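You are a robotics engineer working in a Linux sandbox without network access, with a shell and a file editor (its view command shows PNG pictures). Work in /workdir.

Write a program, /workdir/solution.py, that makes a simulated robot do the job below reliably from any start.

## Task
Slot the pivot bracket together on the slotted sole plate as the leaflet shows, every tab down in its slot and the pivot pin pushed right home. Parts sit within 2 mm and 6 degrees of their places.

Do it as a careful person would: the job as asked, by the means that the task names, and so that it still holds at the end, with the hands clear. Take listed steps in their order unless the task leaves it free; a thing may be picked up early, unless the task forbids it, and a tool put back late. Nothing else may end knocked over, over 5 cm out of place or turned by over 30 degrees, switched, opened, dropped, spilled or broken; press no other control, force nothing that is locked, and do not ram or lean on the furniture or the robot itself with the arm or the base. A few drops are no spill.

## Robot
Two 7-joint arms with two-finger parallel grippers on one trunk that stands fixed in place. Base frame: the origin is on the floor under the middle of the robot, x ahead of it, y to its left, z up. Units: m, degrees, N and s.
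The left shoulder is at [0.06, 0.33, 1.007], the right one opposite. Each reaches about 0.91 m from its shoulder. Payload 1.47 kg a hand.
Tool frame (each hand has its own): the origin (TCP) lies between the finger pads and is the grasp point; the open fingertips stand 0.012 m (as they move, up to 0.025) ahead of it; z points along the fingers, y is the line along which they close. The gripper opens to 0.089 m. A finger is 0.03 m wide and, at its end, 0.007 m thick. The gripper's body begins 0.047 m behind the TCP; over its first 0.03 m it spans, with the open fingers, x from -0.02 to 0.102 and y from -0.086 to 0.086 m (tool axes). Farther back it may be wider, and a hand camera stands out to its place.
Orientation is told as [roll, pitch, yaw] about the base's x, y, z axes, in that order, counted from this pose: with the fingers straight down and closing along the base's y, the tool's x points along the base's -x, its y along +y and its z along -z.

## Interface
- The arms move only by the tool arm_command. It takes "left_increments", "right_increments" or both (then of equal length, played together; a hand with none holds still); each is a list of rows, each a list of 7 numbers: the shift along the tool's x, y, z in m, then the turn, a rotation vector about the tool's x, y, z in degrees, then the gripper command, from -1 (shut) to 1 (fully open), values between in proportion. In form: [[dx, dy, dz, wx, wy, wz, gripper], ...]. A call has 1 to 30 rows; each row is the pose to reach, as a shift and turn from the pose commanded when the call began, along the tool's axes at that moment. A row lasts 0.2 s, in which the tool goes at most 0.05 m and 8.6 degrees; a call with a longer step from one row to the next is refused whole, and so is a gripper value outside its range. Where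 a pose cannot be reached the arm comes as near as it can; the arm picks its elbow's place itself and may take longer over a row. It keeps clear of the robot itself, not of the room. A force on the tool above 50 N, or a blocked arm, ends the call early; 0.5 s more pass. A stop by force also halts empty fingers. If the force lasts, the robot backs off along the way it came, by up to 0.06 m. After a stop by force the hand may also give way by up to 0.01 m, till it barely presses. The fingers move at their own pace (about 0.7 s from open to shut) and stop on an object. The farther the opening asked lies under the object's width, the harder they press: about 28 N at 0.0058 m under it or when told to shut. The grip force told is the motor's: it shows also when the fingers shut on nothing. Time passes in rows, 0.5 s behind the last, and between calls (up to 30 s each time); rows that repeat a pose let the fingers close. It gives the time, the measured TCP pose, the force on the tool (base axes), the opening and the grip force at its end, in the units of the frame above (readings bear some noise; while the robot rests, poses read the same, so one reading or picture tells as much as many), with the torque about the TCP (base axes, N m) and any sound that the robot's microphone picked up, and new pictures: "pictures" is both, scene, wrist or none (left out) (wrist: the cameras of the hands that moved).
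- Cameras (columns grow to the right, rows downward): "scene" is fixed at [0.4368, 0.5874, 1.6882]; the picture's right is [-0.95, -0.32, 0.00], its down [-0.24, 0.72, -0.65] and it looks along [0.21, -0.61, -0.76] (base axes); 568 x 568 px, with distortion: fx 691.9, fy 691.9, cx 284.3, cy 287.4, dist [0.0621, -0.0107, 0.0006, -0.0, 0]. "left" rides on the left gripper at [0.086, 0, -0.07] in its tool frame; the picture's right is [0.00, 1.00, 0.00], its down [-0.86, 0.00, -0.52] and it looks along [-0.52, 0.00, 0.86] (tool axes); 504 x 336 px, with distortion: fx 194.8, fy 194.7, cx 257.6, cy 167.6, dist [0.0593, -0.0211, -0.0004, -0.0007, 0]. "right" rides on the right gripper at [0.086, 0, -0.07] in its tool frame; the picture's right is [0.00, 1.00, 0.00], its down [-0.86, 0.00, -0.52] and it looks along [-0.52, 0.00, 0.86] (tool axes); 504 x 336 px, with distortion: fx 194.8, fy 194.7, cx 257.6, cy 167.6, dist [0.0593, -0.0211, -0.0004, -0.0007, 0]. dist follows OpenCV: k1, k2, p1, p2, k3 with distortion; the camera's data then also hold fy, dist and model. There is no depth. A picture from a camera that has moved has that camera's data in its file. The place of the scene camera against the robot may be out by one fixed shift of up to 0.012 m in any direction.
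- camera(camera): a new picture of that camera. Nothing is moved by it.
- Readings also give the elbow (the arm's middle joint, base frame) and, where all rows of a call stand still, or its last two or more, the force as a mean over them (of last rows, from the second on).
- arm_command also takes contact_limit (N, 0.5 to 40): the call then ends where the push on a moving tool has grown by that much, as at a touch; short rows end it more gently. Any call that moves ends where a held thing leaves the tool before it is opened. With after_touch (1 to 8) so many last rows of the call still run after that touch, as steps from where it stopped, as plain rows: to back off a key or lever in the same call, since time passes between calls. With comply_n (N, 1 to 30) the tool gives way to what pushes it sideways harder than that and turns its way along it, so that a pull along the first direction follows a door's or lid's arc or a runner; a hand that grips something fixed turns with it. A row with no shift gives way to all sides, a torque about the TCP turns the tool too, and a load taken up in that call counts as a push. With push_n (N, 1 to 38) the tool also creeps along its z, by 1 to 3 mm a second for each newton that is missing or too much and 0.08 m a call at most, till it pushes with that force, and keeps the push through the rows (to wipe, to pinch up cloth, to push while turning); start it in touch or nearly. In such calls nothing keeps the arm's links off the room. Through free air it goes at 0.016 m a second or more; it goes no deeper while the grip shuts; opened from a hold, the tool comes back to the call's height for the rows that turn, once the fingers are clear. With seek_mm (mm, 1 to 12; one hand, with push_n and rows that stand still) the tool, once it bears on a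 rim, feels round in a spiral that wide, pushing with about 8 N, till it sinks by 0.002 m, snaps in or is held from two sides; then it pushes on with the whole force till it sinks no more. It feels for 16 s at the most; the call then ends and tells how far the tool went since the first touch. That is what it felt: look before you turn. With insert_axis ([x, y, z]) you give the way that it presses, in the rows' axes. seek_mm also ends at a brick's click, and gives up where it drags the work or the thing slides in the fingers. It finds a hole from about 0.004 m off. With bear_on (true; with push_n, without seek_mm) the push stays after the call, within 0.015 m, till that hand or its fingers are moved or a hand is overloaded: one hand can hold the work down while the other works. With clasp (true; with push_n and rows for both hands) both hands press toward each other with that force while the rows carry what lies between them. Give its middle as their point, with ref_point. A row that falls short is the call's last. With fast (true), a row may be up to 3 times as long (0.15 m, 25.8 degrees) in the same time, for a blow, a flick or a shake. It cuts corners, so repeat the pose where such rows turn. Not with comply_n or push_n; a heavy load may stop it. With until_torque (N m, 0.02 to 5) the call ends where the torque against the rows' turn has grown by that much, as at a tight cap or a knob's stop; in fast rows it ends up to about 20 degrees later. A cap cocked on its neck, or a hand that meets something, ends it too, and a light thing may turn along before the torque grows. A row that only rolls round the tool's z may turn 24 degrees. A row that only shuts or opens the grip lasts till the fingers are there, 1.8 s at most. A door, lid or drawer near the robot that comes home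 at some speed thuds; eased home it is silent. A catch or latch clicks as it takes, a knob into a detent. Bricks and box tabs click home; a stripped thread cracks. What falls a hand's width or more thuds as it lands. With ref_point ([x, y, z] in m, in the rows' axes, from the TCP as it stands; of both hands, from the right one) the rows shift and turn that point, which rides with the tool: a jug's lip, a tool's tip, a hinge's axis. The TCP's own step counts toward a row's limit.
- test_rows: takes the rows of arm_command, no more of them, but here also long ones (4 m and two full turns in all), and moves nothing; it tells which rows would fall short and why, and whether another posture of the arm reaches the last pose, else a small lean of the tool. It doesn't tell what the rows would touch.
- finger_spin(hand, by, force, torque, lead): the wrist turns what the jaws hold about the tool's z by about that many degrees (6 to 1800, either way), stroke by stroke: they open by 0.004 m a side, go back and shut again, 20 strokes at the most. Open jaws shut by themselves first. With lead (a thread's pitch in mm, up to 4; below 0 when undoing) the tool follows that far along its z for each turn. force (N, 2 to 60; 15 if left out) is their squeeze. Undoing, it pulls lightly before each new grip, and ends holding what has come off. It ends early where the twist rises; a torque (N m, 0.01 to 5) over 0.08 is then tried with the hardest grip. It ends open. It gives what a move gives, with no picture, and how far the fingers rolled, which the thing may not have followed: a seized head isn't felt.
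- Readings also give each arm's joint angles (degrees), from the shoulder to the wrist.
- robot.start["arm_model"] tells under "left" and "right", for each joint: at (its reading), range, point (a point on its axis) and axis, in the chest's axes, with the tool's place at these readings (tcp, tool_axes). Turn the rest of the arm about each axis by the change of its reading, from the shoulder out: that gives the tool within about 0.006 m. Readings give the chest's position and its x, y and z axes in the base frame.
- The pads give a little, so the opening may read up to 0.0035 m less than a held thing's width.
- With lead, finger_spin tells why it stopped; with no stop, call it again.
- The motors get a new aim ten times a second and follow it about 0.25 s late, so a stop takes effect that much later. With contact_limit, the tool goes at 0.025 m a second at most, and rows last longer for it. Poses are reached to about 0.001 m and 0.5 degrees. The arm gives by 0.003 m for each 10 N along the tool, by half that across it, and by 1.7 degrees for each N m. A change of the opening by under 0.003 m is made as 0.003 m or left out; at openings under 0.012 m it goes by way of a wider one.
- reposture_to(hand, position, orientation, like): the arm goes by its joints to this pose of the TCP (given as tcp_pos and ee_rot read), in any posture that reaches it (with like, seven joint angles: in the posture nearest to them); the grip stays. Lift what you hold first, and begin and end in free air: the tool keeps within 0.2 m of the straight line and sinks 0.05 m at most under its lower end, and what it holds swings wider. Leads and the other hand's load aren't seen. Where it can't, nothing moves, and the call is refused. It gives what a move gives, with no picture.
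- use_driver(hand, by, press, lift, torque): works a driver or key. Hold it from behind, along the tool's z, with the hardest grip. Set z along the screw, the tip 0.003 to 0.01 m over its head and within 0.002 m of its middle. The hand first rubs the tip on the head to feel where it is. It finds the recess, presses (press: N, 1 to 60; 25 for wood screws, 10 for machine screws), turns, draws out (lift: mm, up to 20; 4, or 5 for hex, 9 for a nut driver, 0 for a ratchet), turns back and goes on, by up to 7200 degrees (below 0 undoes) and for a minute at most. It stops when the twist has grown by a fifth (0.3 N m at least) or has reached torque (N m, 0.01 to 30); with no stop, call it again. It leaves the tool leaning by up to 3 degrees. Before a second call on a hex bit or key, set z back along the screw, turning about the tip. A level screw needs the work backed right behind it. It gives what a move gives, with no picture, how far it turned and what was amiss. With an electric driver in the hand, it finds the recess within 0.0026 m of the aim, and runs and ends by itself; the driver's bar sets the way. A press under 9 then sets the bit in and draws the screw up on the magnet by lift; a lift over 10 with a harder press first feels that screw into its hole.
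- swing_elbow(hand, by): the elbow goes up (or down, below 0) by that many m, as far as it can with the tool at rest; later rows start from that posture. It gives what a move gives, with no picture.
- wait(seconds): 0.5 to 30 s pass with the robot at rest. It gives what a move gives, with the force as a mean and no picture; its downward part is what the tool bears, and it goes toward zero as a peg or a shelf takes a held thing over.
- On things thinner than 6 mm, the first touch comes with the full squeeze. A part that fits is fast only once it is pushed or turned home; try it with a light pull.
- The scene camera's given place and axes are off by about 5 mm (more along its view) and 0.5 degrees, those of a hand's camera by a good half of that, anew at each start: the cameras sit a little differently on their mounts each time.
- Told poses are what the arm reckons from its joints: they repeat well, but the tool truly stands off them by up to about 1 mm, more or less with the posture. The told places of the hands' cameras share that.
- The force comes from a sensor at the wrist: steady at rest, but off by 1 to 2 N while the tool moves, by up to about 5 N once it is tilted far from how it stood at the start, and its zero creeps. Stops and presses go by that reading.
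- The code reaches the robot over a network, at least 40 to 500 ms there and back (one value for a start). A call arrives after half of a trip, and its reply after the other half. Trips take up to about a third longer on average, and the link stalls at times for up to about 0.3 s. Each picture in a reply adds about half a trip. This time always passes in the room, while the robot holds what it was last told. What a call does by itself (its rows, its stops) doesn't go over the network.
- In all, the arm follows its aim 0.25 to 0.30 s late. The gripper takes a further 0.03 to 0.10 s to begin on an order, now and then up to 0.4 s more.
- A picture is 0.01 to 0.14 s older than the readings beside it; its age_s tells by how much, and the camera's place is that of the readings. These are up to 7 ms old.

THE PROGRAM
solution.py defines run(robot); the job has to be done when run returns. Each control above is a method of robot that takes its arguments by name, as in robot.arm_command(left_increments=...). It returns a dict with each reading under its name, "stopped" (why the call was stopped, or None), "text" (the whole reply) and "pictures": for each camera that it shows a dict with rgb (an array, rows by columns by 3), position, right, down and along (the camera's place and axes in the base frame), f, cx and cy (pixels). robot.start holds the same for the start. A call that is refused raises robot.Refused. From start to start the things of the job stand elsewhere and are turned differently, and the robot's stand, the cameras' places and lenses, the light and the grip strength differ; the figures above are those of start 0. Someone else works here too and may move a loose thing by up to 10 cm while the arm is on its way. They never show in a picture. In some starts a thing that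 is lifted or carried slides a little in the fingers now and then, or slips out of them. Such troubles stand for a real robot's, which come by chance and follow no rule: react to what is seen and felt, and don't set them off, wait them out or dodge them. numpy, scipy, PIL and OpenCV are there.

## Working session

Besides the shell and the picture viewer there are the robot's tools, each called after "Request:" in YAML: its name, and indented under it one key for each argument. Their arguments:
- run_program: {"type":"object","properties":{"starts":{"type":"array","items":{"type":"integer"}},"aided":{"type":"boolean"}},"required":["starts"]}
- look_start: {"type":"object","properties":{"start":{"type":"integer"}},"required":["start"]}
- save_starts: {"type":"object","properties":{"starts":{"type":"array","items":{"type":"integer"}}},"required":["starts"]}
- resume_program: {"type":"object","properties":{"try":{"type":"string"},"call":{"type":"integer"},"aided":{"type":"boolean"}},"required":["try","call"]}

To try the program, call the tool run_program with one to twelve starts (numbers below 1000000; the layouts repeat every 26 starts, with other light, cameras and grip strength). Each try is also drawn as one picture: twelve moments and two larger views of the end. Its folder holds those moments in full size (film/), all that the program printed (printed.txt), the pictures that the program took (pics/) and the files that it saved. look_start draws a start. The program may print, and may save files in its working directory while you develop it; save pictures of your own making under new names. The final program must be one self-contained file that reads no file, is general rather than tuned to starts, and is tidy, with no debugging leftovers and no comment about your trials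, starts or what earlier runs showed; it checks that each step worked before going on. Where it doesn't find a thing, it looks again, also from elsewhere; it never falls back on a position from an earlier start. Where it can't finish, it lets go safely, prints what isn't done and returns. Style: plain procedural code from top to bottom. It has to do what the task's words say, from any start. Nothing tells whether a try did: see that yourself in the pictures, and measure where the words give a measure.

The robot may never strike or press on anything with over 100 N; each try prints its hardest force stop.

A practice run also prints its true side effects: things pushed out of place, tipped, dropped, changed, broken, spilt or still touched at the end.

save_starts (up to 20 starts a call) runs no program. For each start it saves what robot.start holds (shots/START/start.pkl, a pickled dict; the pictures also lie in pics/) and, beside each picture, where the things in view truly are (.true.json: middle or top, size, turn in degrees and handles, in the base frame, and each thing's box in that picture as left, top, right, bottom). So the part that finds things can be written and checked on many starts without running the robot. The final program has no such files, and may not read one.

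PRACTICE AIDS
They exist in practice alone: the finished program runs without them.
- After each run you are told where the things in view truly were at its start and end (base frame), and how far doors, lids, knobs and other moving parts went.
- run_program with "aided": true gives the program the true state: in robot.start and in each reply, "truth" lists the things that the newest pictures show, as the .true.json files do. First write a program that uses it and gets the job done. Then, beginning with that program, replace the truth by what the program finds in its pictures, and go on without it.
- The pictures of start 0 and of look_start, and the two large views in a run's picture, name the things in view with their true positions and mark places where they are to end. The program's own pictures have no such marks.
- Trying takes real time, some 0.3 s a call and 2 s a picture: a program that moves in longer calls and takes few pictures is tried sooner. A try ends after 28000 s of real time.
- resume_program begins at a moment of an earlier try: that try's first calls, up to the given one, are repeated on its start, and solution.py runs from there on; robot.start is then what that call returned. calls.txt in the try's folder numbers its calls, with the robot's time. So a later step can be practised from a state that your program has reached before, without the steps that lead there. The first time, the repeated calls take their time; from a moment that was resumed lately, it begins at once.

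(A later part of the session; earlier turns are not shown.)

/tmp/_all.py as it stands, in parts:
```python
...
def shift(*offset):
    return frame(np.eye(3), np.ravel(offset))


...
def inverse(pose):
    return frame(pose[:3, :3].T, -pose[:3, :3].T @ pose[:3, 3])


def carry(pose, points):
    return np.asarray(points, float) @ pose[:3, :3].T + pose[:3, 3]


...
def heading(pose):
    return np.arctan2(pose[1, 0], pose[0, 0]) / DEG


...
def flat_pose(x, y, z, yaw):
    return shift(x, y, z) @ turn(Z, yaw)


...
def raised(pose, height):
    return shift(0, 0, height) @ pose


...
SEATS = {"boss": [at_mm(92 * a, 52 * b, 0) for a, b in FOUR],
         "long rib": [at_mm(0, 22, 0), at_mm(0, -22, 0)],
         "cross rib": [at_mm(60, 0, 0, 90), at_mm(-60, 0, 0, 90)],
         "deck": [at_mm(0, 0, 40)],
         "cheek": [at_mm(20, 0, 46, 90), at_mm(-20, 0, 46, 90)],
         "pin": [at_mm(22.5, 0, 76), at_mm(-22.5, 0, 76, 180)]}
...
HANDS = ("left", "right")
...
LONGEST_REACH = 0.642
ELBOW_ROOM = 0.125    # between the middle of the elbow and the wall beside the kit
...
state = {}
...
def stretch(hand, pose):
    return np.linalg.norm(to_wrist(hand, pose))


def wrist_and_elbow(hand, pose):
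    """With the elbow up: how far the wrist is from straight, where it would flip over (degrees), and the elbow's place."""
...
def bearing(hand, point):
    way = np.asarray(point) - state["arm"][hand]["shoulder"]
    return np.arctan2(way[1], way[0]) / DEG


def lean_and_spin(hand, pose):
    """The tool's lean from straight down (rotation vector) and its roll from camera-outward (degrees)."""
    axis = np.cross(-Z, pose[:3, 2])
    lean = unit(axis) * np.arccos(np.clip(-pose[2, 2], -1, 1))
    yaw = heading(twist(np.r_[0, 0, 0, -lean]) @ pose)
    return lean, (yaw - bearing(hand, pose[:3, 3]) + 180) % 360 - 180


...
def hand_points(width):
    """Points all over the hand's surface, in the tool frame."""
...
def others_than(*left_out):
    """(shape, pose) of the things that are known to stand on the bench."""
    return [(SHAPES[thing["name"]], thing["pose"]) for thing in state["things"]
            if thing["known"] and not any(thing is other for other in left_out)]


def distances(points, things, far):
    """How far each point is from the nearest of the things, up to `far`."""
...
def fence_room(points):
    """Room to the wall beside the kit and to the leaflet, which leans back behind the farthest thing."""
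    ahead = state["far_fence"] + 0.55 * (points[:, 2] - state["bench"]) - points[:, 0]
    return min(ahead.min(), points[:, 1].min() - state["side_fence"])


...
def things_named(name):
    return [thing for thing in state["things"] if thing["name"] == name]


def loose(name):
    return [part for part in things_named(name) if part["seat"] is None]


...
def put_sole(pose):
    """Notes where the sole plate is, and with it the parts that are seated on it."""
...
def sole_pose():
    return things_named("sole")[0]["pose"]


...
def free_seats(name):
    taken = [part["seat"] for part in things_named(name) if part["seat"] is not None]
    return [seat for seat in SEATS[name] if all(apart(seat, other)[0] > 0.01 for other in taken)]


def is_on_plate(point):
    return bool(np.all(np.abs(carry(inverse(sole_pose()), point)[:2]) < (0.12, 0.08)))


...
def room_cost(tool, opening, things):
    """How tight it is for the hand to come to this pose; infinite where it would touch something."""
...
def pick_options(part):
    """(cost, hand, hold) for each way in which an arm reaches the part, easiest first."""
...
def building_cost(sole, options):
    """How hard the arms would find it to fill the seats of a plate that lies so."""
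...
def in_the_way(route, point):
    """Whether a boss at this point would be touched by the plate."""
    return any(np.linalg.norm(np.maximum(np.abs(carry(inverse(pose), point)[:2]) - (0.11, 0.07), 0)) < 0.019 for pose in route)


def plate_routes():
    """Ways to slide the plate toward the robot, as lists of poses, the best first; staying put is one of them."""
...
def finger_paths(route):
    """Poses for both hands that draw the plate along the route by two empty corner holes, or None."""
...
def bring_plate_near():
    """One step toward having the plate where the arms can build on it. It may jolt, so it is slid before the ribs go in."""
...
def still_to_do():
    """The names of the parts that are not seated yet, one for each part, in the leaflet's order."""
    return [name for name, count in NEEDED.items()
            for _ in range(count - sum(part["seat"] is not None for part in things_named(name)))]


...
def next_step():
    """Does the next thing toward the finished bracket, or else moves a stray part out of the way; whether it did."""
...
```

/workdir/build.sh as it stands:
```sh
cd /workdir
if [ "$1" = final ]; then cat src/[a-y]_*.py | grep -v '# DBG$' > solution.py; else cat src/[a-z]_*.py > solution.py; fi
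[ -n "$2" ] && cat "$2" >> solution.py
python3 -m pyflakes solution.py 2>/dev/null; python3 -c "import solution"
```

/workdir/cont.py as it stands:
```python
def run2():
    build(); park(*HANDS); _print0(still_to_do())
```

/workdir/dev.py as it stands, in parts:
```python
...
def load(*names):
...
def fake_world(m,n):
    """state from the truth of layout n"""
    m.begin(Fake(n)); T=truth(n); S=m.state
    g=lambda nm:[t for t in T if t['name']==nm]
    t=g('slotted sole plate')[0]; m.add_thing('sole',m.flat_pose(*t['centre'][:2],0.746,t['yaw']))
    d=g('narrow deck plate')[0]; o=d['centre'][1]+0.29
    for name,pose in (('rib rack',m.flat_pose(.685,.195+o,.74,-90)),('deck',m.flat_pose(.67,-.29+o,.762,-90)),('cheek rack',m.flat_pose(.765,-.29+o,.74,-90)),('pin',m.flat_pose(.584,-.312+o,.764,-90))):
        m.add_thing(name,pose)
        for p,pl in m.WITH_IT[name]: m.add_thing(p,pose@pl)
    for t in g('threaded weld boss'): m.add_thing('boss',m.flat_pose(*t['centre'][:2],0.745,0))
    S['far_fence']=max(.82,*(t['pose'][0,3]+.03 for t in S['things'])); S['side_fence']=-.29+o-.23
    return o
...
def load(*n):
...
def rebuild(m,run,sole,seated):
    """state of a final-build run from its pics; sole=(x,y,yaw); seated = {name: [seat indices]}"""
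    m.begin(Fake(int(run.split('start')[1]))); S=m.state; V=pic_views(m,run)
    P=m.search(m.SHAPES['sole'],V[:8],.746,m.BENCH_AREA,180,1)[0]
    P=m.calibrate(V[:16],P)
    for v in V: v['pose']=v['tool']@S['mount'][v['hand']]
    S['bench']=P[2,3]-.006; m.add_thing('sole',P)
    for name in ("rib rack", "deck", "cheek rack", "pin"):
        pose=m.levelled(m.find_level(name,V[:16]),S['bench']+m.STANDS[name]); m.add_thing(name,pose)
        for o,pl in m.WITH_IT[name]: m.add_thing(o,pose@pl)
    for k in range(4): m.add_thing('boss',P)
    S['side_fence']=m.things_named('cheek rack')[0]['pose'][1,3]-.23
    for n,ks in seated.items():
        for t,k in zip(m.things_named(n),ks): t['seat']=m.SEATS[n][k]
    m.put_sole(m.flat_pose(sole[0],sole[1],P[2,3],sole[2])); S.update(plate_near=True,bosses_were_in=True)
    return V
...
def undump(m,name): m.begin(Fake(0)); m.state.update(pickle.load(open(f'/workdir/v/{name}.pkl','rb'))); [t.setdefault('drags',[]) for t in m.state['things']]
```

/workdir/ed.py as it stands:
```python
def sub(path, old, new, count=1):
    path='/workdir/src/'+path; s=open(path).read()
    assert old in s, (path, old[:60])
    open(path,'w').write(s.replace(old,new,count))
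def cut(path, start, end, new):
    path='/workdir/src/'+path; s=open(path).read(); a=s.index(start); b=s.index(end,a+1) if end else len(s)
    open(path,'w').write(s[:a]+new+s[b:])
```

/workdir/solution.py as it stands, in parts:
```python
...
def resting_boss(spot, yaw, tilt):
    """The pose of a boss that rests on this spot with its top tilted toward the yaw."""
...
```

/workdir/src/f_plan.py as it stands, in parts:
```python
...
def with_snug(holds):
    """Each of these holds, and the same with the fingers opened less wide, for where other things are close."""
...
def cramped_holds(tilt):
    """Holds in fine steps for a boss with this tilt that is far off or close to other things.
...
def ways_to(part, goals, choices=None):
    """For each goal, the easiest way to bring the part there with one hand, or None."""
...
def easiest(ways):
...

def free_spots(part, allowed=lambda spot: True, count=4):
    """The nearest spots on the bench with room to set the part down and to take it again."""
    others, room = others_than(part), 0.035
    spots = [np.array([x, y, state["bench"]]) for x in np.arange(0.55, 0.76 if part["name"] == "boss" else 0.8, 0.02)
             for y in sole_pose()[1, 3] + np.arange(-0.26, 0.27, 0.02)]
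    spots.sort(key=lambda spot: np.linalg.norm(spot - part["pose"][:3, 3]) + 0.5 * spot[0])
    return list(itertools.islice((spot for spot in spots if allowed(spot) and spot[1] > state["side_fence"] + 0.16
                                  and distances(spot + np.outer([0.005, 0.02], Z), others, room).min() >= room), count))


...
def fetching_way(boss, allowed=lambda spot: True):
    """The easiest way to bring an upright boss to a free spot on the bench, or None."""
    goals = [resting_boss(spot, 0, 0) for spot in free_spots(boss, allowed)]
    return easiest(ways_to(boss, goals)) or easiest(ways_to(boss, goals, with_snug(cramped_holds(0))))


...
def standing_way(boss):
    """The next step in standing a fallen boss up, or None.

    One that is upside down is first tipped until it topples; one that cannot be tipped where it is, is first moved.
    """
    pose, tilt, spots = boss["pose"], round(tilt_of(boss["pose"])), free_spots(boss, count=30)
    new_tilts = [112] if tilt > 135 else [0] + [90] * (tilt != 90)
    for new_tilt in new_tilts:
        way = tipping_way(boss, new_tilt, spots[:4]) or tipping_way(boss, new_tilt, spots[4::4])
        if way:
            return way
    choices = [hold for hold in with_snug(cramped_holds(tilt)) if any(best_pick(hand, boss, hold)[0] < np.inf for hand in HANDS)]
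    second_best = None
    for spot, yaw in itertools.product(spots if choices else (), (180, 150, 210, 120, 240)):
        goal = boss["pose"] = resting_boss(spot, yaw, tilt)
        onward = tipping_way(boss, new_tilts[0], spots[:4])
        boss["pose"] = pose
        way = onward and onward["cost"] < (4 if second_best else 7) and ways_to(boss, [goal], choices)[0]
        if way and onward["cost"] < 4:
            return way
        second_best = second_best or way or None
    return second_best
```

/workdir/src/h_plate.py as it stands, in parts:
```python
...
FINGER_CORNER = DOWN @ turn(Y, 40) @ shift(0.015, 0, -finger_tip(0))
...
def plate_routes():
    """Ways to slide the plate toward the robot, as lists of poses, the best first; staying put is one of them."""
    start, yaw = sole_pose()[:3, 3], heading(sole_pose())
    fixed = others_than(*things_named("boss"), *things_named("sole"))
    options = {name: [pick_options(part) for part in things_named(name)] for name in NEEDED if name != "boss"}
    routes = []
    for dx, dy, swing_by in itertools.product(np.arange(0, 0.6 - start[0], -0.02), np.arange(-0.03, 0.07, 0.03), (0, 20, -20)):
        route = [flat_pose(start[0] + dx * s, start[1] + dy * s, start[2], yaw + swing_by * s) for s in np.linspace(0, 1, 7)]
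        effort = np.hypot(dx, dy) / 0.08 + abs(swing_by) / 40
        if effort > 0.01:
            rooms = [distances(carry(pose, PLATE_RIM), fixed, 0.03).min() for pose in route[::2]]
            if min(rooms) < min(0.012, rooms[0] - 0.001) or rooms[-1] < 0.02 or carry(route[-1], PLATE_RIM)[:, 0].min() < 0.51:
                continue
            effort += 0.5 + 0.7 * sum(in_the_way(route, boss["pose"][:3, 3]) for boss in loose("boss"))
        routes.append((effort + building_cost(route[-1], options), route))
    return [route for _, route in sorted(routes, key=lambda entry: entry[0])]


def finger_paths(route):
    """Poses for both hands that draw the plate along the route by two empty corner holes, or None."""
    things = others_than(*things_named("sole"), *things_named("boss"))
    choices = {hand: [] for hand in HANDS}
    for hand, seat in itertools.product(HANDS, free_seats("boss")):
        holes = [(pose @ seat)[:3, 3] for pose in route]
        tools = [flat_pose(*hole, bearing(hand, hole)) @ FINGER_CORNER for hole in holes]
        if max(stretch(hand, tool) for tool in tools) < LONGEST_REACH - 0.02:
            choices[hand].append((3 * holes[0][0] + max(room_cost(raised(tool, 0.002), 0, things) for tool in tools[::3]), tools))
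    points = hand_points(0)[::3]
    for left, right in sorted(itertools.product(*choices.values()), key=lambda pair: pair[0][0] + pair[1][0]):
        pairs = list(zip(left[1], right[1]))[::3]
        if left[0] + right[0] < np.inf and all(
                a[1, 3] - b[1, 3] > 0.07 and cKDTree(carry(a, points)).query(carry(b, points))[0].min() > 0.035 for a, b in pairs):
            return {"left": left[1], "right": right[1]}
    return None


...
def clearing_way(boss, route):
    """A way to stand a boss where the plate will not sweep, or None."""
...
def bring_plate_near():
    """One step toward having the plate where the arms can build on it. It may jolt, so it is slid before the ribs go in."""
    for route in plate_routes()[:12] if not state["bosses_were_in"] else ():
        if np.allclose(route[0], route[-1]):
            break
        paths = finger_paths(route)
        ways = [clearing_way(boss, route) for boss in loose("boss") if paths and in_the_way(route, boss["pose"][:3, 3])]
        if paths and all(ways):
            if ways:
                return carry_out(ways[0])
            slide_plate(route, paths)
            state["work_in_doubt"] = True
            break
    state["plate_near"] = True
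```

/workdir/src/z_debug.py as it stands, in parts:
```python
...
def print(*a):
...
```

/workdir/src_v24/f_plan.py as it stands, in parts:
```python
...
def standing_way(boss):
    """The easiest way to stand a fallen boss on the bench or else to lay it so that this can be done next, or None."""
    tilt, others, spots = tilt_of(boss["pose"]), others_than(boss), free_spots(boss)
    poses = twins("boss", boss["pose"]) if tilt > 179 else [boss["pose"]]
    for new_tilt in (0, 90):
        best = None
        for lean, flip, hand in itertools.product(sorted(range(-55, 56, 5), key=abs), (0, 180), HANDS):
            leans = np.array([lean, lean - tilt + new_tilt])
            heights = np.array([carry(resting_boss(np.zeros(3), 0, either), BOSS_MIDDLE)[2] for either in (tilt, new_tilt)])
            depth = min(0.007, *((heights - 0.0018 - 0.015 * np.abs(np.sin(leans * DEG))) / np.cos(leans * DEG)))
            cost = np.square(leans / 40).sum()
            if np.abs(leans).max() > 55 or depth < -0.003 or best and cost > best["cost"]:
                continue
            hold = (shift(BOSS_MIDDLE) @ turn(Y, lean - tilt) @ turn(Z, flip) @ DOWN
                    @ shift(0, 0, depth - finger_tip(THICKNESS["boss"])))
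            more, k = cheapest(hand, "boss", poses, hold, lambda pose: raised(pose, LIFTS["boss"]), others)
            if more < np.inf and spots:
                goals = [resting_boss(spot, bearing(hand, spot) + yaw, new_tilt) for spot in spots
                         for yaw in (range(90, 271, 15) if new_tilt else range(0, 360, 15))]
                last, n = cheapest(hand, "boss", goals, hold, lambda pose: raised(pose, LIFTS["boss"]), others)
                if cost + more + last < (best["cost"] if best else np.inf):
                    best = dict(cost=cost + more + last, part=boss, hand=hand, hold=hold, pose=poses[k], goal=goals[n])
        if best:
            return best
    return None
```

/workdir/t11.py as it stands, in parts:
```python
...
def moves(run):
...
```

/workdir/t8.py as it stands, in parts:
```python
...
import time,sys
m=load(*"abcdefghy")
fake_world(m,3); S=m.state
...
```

```bash
cd /workdir && export OMP_NUM_THREADS=1 && cat > q.py <<'E'
from dev import *
import time
m=load(*'abcdefghy'); undump(m,'068_start364'); S=m.state
m.put_sole(m.flat_pose(.762,-.023,m.sole_pose()[2,3],-100))
t=time.time(); R=m.plate_routes(); print(len(R),time.time()-t)
things=m.others_than(*m.things_named("sole"), *m.things_named("boss"))
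for r in R[:40]:
    t=time.time(); p=m.finger_paths(r)
    print((r[-1][:2,3]*1e3).round(),round(m.heading(r[-1])),bool(p),round(time.time()-t,1),end=' | ')
print()
r=R[0]
for h in m.HANDS:
  for seat in m.SEATS['boss']:
    holes=[(p@seat)[:3,3] for p in r]; tools=[m.flat_pose(*x,m.bearing(h,x))@m.FINGER_CORNER for x in holes]
    print(h,holes[0][:2],round(max(m.stretch(h,t) for t in tools),3),[round(m.room_cost(m.raised(t,.002),0,things),1) for t in tools[::3]],round(m.fence_room(m.carry(tools[0],m.hand_points(0))),3))
E
python3 q.py
```

```text
43 0.6680665016174316
[662. -23.] -100 False 0.1 | [642. -23.] -100 False 0.1 | [622. -23.] -100 False 0.1 | [602. -23.] -100 False 0.1 | [642. -23.] -80 False 0.1 | [662. -53.] -100 False 0.1 | [622. -23.] -80 False 0.1 | [602. -23.] -80 False 0.1 | [622. -53.] -100 False 0.1 | [682. -23.] -100 False 0.1 | [642. -53.] -100 False 0.1 | [642. -23.] -120 False 0.1 | [642. -53.] -80 False 0.1 | [602. -53.] -80 False 0.1 | [622. -53.] -80 False 0.1 | [662. -23.] -120 False 0.1 | [682. -23.] -120 False 0.1 | [662. -53.] -120 False 0.1 | [642. -53.] -120 False 0.1 | [682. -53.] -80 False 0.1 | [682. -23.] -80 False 0.1 | [662. -53.] -80 False 0.1 | [702. -23.] -100 False 0.1 | [682. -53.] -120 False 0.1 | [702. -53.] -80 False 0.1 | [602. -53.] -100 False 0.1 | [682. -53.] -100 False 0.1 | [722. -53.] -80 False 0.1 | [702. -53.] -100 False 0.1 | [722. -23.] -100 False 0.1 | [702. -53.] -120 False 0.1 | [722. -53.] -100 False 0.1 | [742. -23.] -100 False 0.1 | [722. -53.] -120 False 0.1 | [742. -53.] -100 False 0.1 | [742. -23.] -80 False 0.1 | [742. -53.] -120 False 0.1 | [742. -53.] -80 False 0.1 | [762. -53.] -120 False 0.1 | [762. -53.] -100 False 0.1 | 
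left [ 0.8  -0.12] 0.65 [0, 0, 0] 0.013
left [0.83 0.06] 0.602 [inf, inf, inf] -0.019
left [0.73 0.08] 0.501 [inf, 0, 0] 0.083
left [ 0.69 -0.1 ] 0.556 [0, 0, 0] 0.116
right [ 0.8  -0.12] 0.552 [0, 0, 0] 0.013
right [0.83 0.06] 0.647 [inf, 0, 0] -0.019
right [0.73 0.08] 0.567 [0, 0, 0] 0.084
right [ 0.69 -0.1 ] 0.462 [0, 0, 0] 0.115
```

```bash
cd /workdir && export OMP_NUM_THREADS=1 && cat > t18.py <<'E'
"""plate displaced at random: can it be brought to where all seats can be filled?"""
from dev import *
import sys,time
m=load(*'abcdefghy'); half=int(sys.argv[1]); bad=n=0; slow=0; moves=[]
def slide(route,paths): m.put_sole(route[-1]); LOG.append('slide%d'%len(paths))
def carry_out(way): way['part']['pose']=way['goal']; LOG.append('boss')
m.slide_plate,m.carry_out=slide,carry_out
for L in range(half,26,2):
    rng=np.random.default_rng(L); done=0
    while done<int(sys.argv[2]):
        o=fake_world(m,L); a=rng.uniform(0,6.283); d=rng.uniform(.04,.1); P=m.shift(d*np.cos(a),d*np.sin(a),0)@m.sole_pose()
        rim=m.carry(P,m.PLATE_RIM)
        if m.distances(rim,m.others_than(*m.things_named('sole')),.03).min()<.002 or rim[:,0].max()>max(.86,m.state['far_fence']+.02) or rim[:,0].min()<.49 or any(m.in_the_way([P],b['pose'][:3,3]) for b in m.loose('boss')): continue
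        m.put_sole(P); done+=1; n+=1; LOG=[]
        for _ in range(8):
            t=time.time(); m.bring_plate_near(); slow=max(slow,time.time()-t)
            if m.state['plate_near']: break
        opt={k:[m.pick_options(p) for p in m.things_named(k)] for k in m.NEEDED if k!='boss'}
        c=m.building_cost(m.sole_pose(),opt); moves.append(len(LOG))
        if c>45 or not m.state['plate_near']: bad+=1; print(L,(P[:2,3]*1e3).round(),round(m.heading(P)),LOG,round(c),(m.sole_pose()[:2,3]*1e3).round())
print('bad',bad,'of',n,'slowest',round(slow,1),'moves',np.mean(moves))
E
time (python3 t18.py 0 5 & python3 t18.py 1 5; wait)
```

```text
9 [733. -16.] -113 [] 162 [733. -16.]
21 [ 669. -139.] 10 ['slide2'] 58 [649. -79.]
23 [637. -84.] 151 [] 58 [637. -84.]
23 [ 655. -124.] 151 [] 59 [ 655. -124.]
bad 4 of 65 slowest 2.0 moves 1.4923076923076923
24 [740. -71.] 3 [] 160 [740. -71.]
24 [728.  10.] 3 [] 109 [728.  10.]
24 [728.  13.] 3 [] 109 [728.  13.]
24 [745. -12.] 3 [] 111 [745. -12.]
24 [740. -83.] 3 [] 161 [740. -83.]
bad 5 of 65 slowest 1.9 moves 1.8
real	1m48.141s
user	3m10.225s
sys	0m0.391s
```

```bash
cd /workdir && export OMP_NUM_THREADS=1 && cp src/h_plate.py /tmp/h_plate_old.py && cat > q.py <<'E'
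from ed import *
sub('h_plate.py','''    for hand, seat in itertools.product(HANDS, free_seats("boss")):
        holes = [(pose @ seat)[:3, 3] for pose in route]
        tools = [flat_pose(*hole, bearing(hand, hole)) @ FINGER_CORNER for hole in holes]
        if max(stretch(hand, tool) for tool in tools) < LONGEST_REACH - 0.02:
            choices[hand].append((3 * holes[0][0] + max(room_cost(raised(tool, 0.002), 0, things) for tool in tools[::3]), tools))
''','''    for hand, seat, spin in itertools.product(HANDS, free_seats("boss"), spins):
        holes = [(pose @ seat)[:3, 3] for pose in route]
        tools = [flat_pose(*hole, bearing(hand, hole) + spin) @ FINGER_CORNER for hole in holes]
        if max(stretch(hand, tool) for tool in tools) < LONGEST_REACH - 0.02:
            tightness = max(room_cost(raised(tool, 0.002), 0, things) for tool in tools[::3])
            choices[hand].append((3 * holes[0][0] + abs(spin) / 20 + tightness, tools))
''')
sub('h_plate.py','def finger_paths(route):','def finger_paths(route, spins):')
sub('h_plate.py','''        paths = finger_paths(route)
''','''        paths = finger_paths(route, [0]) or finger_paths(route, [0, 15, -15, 30, -30])
''')
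from dev import *
import time
m=load(*'abcdefghy')
def why():
    R=m.plate_routes(); opt={k:[m.pick_options(p) for p in m.things_named(k)] for k in m.NEEDED if k!='boss'}
    print(len(R),[b['pose'][:2,3] for b in m.loose('boss')])
    for r in R[:14]:
        p=m.finger_paths(r,[0,15,-15,30,-30])
        print((r[-1][:2,3]*1e3).round(),round(m.heading(r[-1])),round(m.building_cost(r[-1],opt)),bool(p),[bool(m.clearing_way(b,r)) for b in m.loose('boss') if m.in_the_way(r,b['pose'][:3,3])],end=' | ')
    print()
undump(m,'068_start364'); m.put_sole(m.flat_pose(.762,-.023,m.sole_pose()[2,3],-100)); why()
for L,x,y,a in ((9,733,-16,-113),(24,740,-71,3),(24,728,10,3),(23,637,-84,151)):
    fake_world(m,L); m.put_sole(m.flat_pose(x/1e3,y/1e3,.746,a)); why()
E
python3 q.py
```

```text
43 [array([ 0.56, -0.12]), array([ 0.56, -0.17]), array([ 0.57, -0.01]), array([0.59, 0.07])]
[662. -23.] -100 10 True [True] | [642. -23.] -100 9 True [True, True, True] | [622. -23.] -100 9 True [True, True, True] | [602. -23.] -100 9 True [True, True, True] | [642. -23.] -80 9 True [True, True] | [662. -53.] -100 12 True [] | [622. -23.] -80 9 True [True, True, True] | [602. -23.] -80 9 True [True, True, True] | [622. -53.] -100 9 True [True, True, True, True] | [682. -23.] -100 12 True [] | [642. -53.] -100 9 True [True, True, True, True] | [642. -23.] -120 11 True [True, True] | [642. -53.] -80 11 True [True, True] | [602. -53.] -80 9 True [True, True, True, True] | 
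25 [array([ 0.56, -0.17]), array([0.54, 0.28]), array([ 0.52, -0.12]), array([ 0.54, -0.  ])]
[653. -16.] -93 9 True [] | [633. -16.] -93 9 True [] | [613. -16.] -93 9 True [True] | [633. -46.] -93 9 True [True] | [673. -16.] -93 10 True [] | [653. -46.] -93 10 True [] | [633. -46.] -113 10 True [True] | [613. -46.] -93 9 True [True, True] | [653. -46.] -113 12 True [] | [653. -46.] -133 12 True [] | [673. -46.] -93 13 True [] | [693. -16.] -93 14 True [] | [673. -46.] -113 58 True [] | [673. -46.] -133 59 True [] | 
62 [array([0.65, 0.3 ]), array([ 0.61, -0.16]), array([ 0.55, -0.01]), array([0.56, 0.08])]
[640. -11.] 3 10 True [True] | [640. -41.] 23 10 True [True, True] | [660. -11.] 23 12 True [True] | [640. -71.] 23 12 True [True] | [660. -41.] 23 13 True [True, True] | [680. -41.] -17 58 True [] | [680. -71.] -17 59 True [] | [660. -41.] 3 58 True [True] | [640. -41.] 3 58 True [True] | [660. -11.] 3 58 True [True] | [700. -41.] -17 59 True [] | [680. -41.] 3 59 True [True] | [660. -41.] -17 58 True [True] | [660. -71.] -17 58 True [True] | 
27 [array([0.65, 0.3 ]), array([ 0.61, -0.16]), array([ 0.55, -0.01]), array([0.56, 0.08])]
[628.  10.] 3 9 True [True, True] | [628. -20.] 3 10 True [True] | [648. -20.] 23 10 True [True] | [648.  10.] 3 10 True [True, True] | [648. -20.] 3 12 True [True] | [668. -20.] 23 14 True [True] | [688. -20.] -17 59 True [] | [668. -20.] 3 59 True [True] | [688. -20.] 3 60 True [] | [668. -20.] -17 58 True [True] | [688.  10.] -17 59 True [True] | [708. -20.] -17 60 True [] | [708.  10.] -17 60 True [] | [668.  10.] 3 59 True [True, True] | 
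6 [array([0.88, 0.27]), array([ 0.55, -0.2 ]), array([0.61, 0.08]), array([0.55, 0.08])]
[637. -84.] 151 58 True [] | [637. -84.] 171 58 True [] | [637. -54.] 171 58 True [] | [637. -24.] 171 58 True [] | [637. -54.] 131 59 True [True] | [637. -24.] 131 59 True [True] | 
```

```bash
cd /workdir && export OMP_NUM_THREADS=1 && cat > q.py <<'E'
from ed import *
sub('h_plate.py','''        if max(stretch(hand, tool) for tool in tools) < LONGEST_REACH - 0.02:
''','''        if all(stretch(hand, tool) < LONGEST_REACH - 0.02
               and wrist_and_elbow(hand, tool)[1][1] > state["side_fence"] + ELBOW_ROOM for tool in tools):
''')
s=open('t18.py').read()
s=s.replace("def carry_out(way): way['part']['pose']=way['goal']; LOG.append('boss')","""def carry_out(way):
    p=way['part']; p['pose']=way['goal']
    if m.is_on_plate(way['goal'][:3,3]): p['seat']=m.inverse(m.sole_pose())@way['goal']
    else: LOG.append('boss')
    if 'meeting' in way: LOG.append('relay '+p['name'])""")
s=s.replace("        if c>45 or not m.state['plate_near']: bad+=1; print(","""        for _ in range(25):
            if not m.still_to_do() or not m.next_step(): break
        bad+=bool(m.still_to_do())
        if c>45 or m.still_to_do(): print(m.still_to_do()[:1],""")
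open('t18.py','w').write(s)
from dev import *
m=load(*'abcdefghy'); o=load(*'abcdefghy'); exec(open('src_v68/h_plate.py').read(),o.__dict__)
for L in range(26):
    out=[]
    for k in (m,o):
        LOG=[]
        def slide(route,paths): k.put_sole(route[-1]); LOG.append(np.round([paths[h][0] for h in k.HANDS],3).tolist())
        def carry_out(way): way['part']['pose']=way['goal']; LOG.append('boss')
        k.slide_plate,k.carry_out=slide,carry_out; fake_world(k,L)
        while not k.state['plate_near']: k.bring_plate_near()
        out.append((LOG,k.sole_pose().round(3).tolist()))
    print(L,out[0]==out[1],end='; ')
E
python3 q.py; time (python3 t18.py 0 4 & python3 t18.py 1 4; wait)
```

```text
0 True; 1 True; 2 True; 3 True; 4 True; 5 True; 6 True; 7 True; 8 True; 9 True; 10 True; 11 True; 12 True; 13 True; 14 False; 15 True; 16 True; 17 True; 18 True; 19 True; 20 True; 21 True; 22 True; 23 True; 24 True; 25 True; 
Still running in the background as job /tmp/bash_jobs.1000/2f332247a905 (pid 4479).
```

```bash
cd /workdir && tail -n +1 /tmp/bash_jobs.1000/2f332247a905/stdout | cut -c1-400 | sed 's/.*25 True; //'; export OMP_NUM_THREADS=1; cat > q.py <<'E'
from dev import *
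m=load(*'abcdefghy'); o=load(*'abcdefghy'); exec(open('src_v68/h_plate.py').read(),o.__dict__)
for k in (m,o):
        LOG=[]
        def slide(route,paths): k.put_sole(route[-1]); LOG.append([(paths[h][0][:2,3],round(k.lean_and_spin(h,paths[h][0])[1])) for h in k.HANDS])
        def carry_out(way): way['part']['pose']=way['goal']; LOG.append('boss')
        k.slide_plate,k.carry_out=slide,carry_out; fake_world(k,14); print(k.sole_pose()[:2,3],k.heading(k.sole_pose()))
        while not k.state['plate_near']: k.bring_plate_near()
        print(LOG,k.sole_pose()[:2,3],k.heading(k.sole_pose()))
E
python3 q.py
```

```text
['cross rib'] 21 [ 669. -139.] 10 ['slide2'] 58 [649. -79.]
['cross rib'] 23 [637. -84.] 151 [] 58 [637. -84.]
bad 2 of 52 slowest 1.4 moves 1.5576923076923077
bad 0 of 52 slowest 1.7 moves 2.0384615384615383
[ 0.74 -0.09] -150.0
['boss', [(array([ 0.63, -0.09]), 0), (array([ 0.68, -0.18]), 15)]] [ 0.64 -0.06] -170.0
[ 0.74 -0.09] -150.0
['boss', [(array([0.79, 0.01]), 0), (array([ 0.68, -0.18]), 0)]] [ 0.66 -0.06] -170.0
```

```bash
cd /workdir && export OMP_NUM_THREADS=1; cat > q.py <<'E'
from ed import *
sub('h_plate.py','np.arange(-0.03, 0.07, 0.03)','np.arange(-0.06, 0.13, 0.03)')
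from dev import *
m=load(*'abcdefghy'); o=load(*'abcdefghy'); exec(open('src_v68/h_plate.py').read(),o.__dict__)
def go(k,L,P=None):
        LOG=[]
        def slide(route,paths): k.put_sole(route[-1]); LOG.append([round(k.lean_and_spin(h,paths[h][0])[1]) for h in k.HANDS])
        def carry_out(way): way['part']['pose']=way['goal']; LOG.append('b')
        k.slide_plate,k.carry_out=slide,carry_out; fake_world(k,L)
        if P: k.put_sole(k.flat_pose(P[0],P[1],.746,P[2]))
        a=k.sole_pose()
        while not k.state['plate_near']: k.bring_plate_near()
        opt={n:[k.pick_options(p) for p in k.things_named(n)] for n in k.NEEDED if n!='boss'}
        return LOG,((k.sole_pose()-a)[:2,3]*1e3).round().tolist(),round(k.heading(k.sole_pose())-k.heading(a)),round(float(k.building_cost(k.sole_pose(),opt)),1)
for L in range(26):
    a,b=go(m,L),go(o,L)
    if a!=b: print(L,a,'was',b)
print(go(m,21,(.669,-.139,10)),go(m,23,(.637,-.084,151)))
E
python3 q.py
```

```text
14 (['b', [0, 15]], [-100.0, 30.0], -20, 10.7) was (['b', [0, 0]], [-80.0, 30.0], -20, 12.9)
23 (['b', 'b', [0, 0]], [-80.0, 90.0], 20, 9.9) was (['b', 'b', [0, 0]], [-80.0, 60.0], 20, 11.1)
([[0, 0]], [-20.0, 90.0], 20, 10.4) (['b'], [0.0, 0.0], 0, 58.5)
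```

```bash
cd /workdir && export OMP_NUM_THREADS=1; cat > q.py <<'E'
from dev import *
m=load(*'abcdefghy')
def why():
    R=m.plate_routes(); opt={k:[m.pick_options(p) for p in m.things_named(k)] for k in m.NEEDED if k!='boss'}
    print(len(R),[b['pose'][:2,3] for b in m.loose('boss')])
    for r in R[:5]:
        p=m.finger_paths(r,[0,15,-15,30,-30])
        print((r[-1][:2,3]*1e3).round(),round(m.heading(r[-1])),round(m.building_cost(r[-1],opt)),bool(p),[bool(m.clearing_way(b,r)) for b in m.loose('boss') if m.in_the_way(r,b['pose'][:3,3])],end=' | ')
    print()
fake_world(m,23); m.put_sole(m.flat_pose(.637,-.084,.746,151)); why()
def carry_out(way): way['part']['pose']=way['goal']
m.carry_out=carry_out; m.bring_plate_near(); why()
E
python3 q.py; python3 mkres2.py 068_start364 cont.py
```

```text
7 [array([0.88, 0.27]), array([ 0.55, -0.2 ]), array([0.61, 0.08]), array([0.55, 0.08])]
[637.   6.] 171 11 True [True, True] | [637. -84.] 151 58 True [] | [637. -84.] 171 58 True [] | [637. -54.] 171 58 True [] | [637. -24.] 171 58 True [] | 
7 [array([0.88, 0.27]), array([ 0.55, -0.2 ]), array([0.55, 0.14]), array([0.55, 0.08])]
[637.   6.] 171 11 True [False] | [637. -84.] 151 58 True [] | [637. -84.] 171 58 True [] | [637. -54.] 171 58 True [] | [637. -24.] 171 58 True [] | 
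```

Request:
resume_program:
  try: "068_start364"
  call: 69

```text
start 364: the program ran to its end; ended at 1269 s after 667 calls; force stops 0; side effects: none; picture: runs/076_start364/film.png
truly, at the start (base frame, m): slotted sole plate middle [0.733, -0.075, 0.743], turned -100.0 degrees; long rib middle [0.71, 0.195, 0.771], turned -90.0 degrees; sloped cross rib middle [0.61, 0.195, 0.769], turned -90.0 degrees; round-topped cheek plate middle [0.765, -0.247, 0.799], turned -90.0 degrees; long rib middle [0.76, 0.195, 0.771], turned -90.0 degrees; sloped cross rib middle [0.66, 0.195, 0.769], turned -90.0 degrees; round-topped cheek plate middle [0.765, -0.333, 0.799], turned -90.0 degrees; narrow deck plate middle [0.67, -0.29, 0.765], turned -90.0 degrees; threaded weld boss middle [0.586, 0.064, 0.75], turned 154.0 degrees; threaded weld boss middle [0.612, -0.049, 0.75], turned 84.0 degrees; threaded weld boss middle [0.555, -0.119, 0.75], turned -117.0 degrees; threaded weld boss middle [0.557, -0.165, 0.75], turned 4.0 degrees; pivot pin middle [0.584, -0.29, 0.764], turned 0.0 degrees; blue stop pin middle [0.587, 0.404, 0.768], turned -90.0 degrees; blue stop pin middle [0.643, 0.404, 0.768], turned -90.0 degrees; blue stop pin middle [0.587, 0.46, 0.768], turned -90.0 degrees
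truly, at the end (base frame, m): slotted sole plate middle [0.67, -0.026, 0.743], turned -102.0 degrees; long rib middle [0.692, -0.03, 0.766], turned -102.0 degrees; sloped cross rib middle [0.657, -0.085, 0.763], turned -12.0 degrees; round-topped cheek plate middle [0.674, -0.006, 0.795], turned 168.0 degrees; long rib middle [0.648, -0.021, 0.766], turned -102.0 degrees; sloped cross rib middle [0.682, 0.033, 0.763], turned -12.0 degrees; round-topped cheek plate middle [0.666, -0.044, 0.795], turned -12.0 degrees; narrow deck plate middle [0.67, -0.025, 0.789], turned -102.0 degrees; threaded weld boss middle [0.638, 0.075, 0.751], turned 128.0 degrees; threaded weld boss middle [0.74, 0.053, 0.751], turned 85.0 degrees; threaded weld boss middle [0.599, -0.104, 0.751], turned -131.0 degrees; threaded weld boss middle [0.701, -0.127, 0.751], turned 7.0 degrees; pivot pin middle [0.67, -0.026, 0.821], turned -13.0 degrees; short frame tube middle [0.76, 0.401, 0.752], turned 0.0 degrees
TROUBLE 164.5 the sole plate is not where it was
[]
```

```bash
cd /workdir && export OMP_NUM_THREADS=1; cat > q.py <<'E'
from ed import *
sub('f_plan.py','''    goals = [resting_boss(spot, 0, 0) for spot in free_spots(boss, allowed)]
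    return easiest(ways_to(boss, goals)) or easiest(ways_to(boss, goals, with_snug(cramped_holds(0))))
''','''    goals = [resting_boss(spot, 0, 0) for spot in free_spots(boss, allowed, 30)]
    return (easiest(ways_to(boss, goals[:4])) or easiest(ways_to(boss, goals[:4], with_snug(cramped_holds(0))))
            or easiest(ways_to(boss, goals[4::3])))
''')
sub('f_plan.py','def free_spots(part, allowed=lambda spot: True, count=4):','def free_spots(part, allowed=lambda spot: True, count=30):')
sub('f_plan.py','free_spots(boss, allowed, 30)','free_spots(boss, allowed)')
sub('f_plan.py','free_spots(boss, count=30)','free_spots(boss)')
from dev import *
m=load(*'abcdefghy'); LOG=[]
def slide(route,paths): m.put_sole(route[-1]); LOG.append('s')
def carry_out(way): way['part']['pose']=way['goal']; LOG.append('b')
m.slide_plate,m.carry_out=slide,carry_out; fake_world(m,23); m.put_sole(m.flat_pose(.637,-.084,.746,151))
while not m.state['plate_near']: m.bring_plate_near()
print(LOG,m.sole_pose()[:2,3])
E
python3 q.py; grep -n "free_spots(" src/*.py | cut -c1-150; sh build.sh final && python3 tidy.py; cp solution.py v/solution_077.py; rm -rf src_v77; cp -r src src_v77
```

```text
['b'] [ 0.64 -0.08]
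src/f_plan.py:224:def free_spots(part, allowed=lambda spot: True, count=30):
src/f_plan.py:237:    places = [resting(name, spot, turn(Z, yaw) @ attitude) for spot in free_spots(part, count=150) for yaw in range(0, 360, 30)]
src/f_plan.py:246:    goals = [resting_boss(spot, 0, 0) for spot in free_spots(boss, allowed)]
src/f_plan.py:277:    pose, tilt, spots = boss["pose"], round(tilt_of(boss["pose"])), free_spots(boss)
unused ['run']
```

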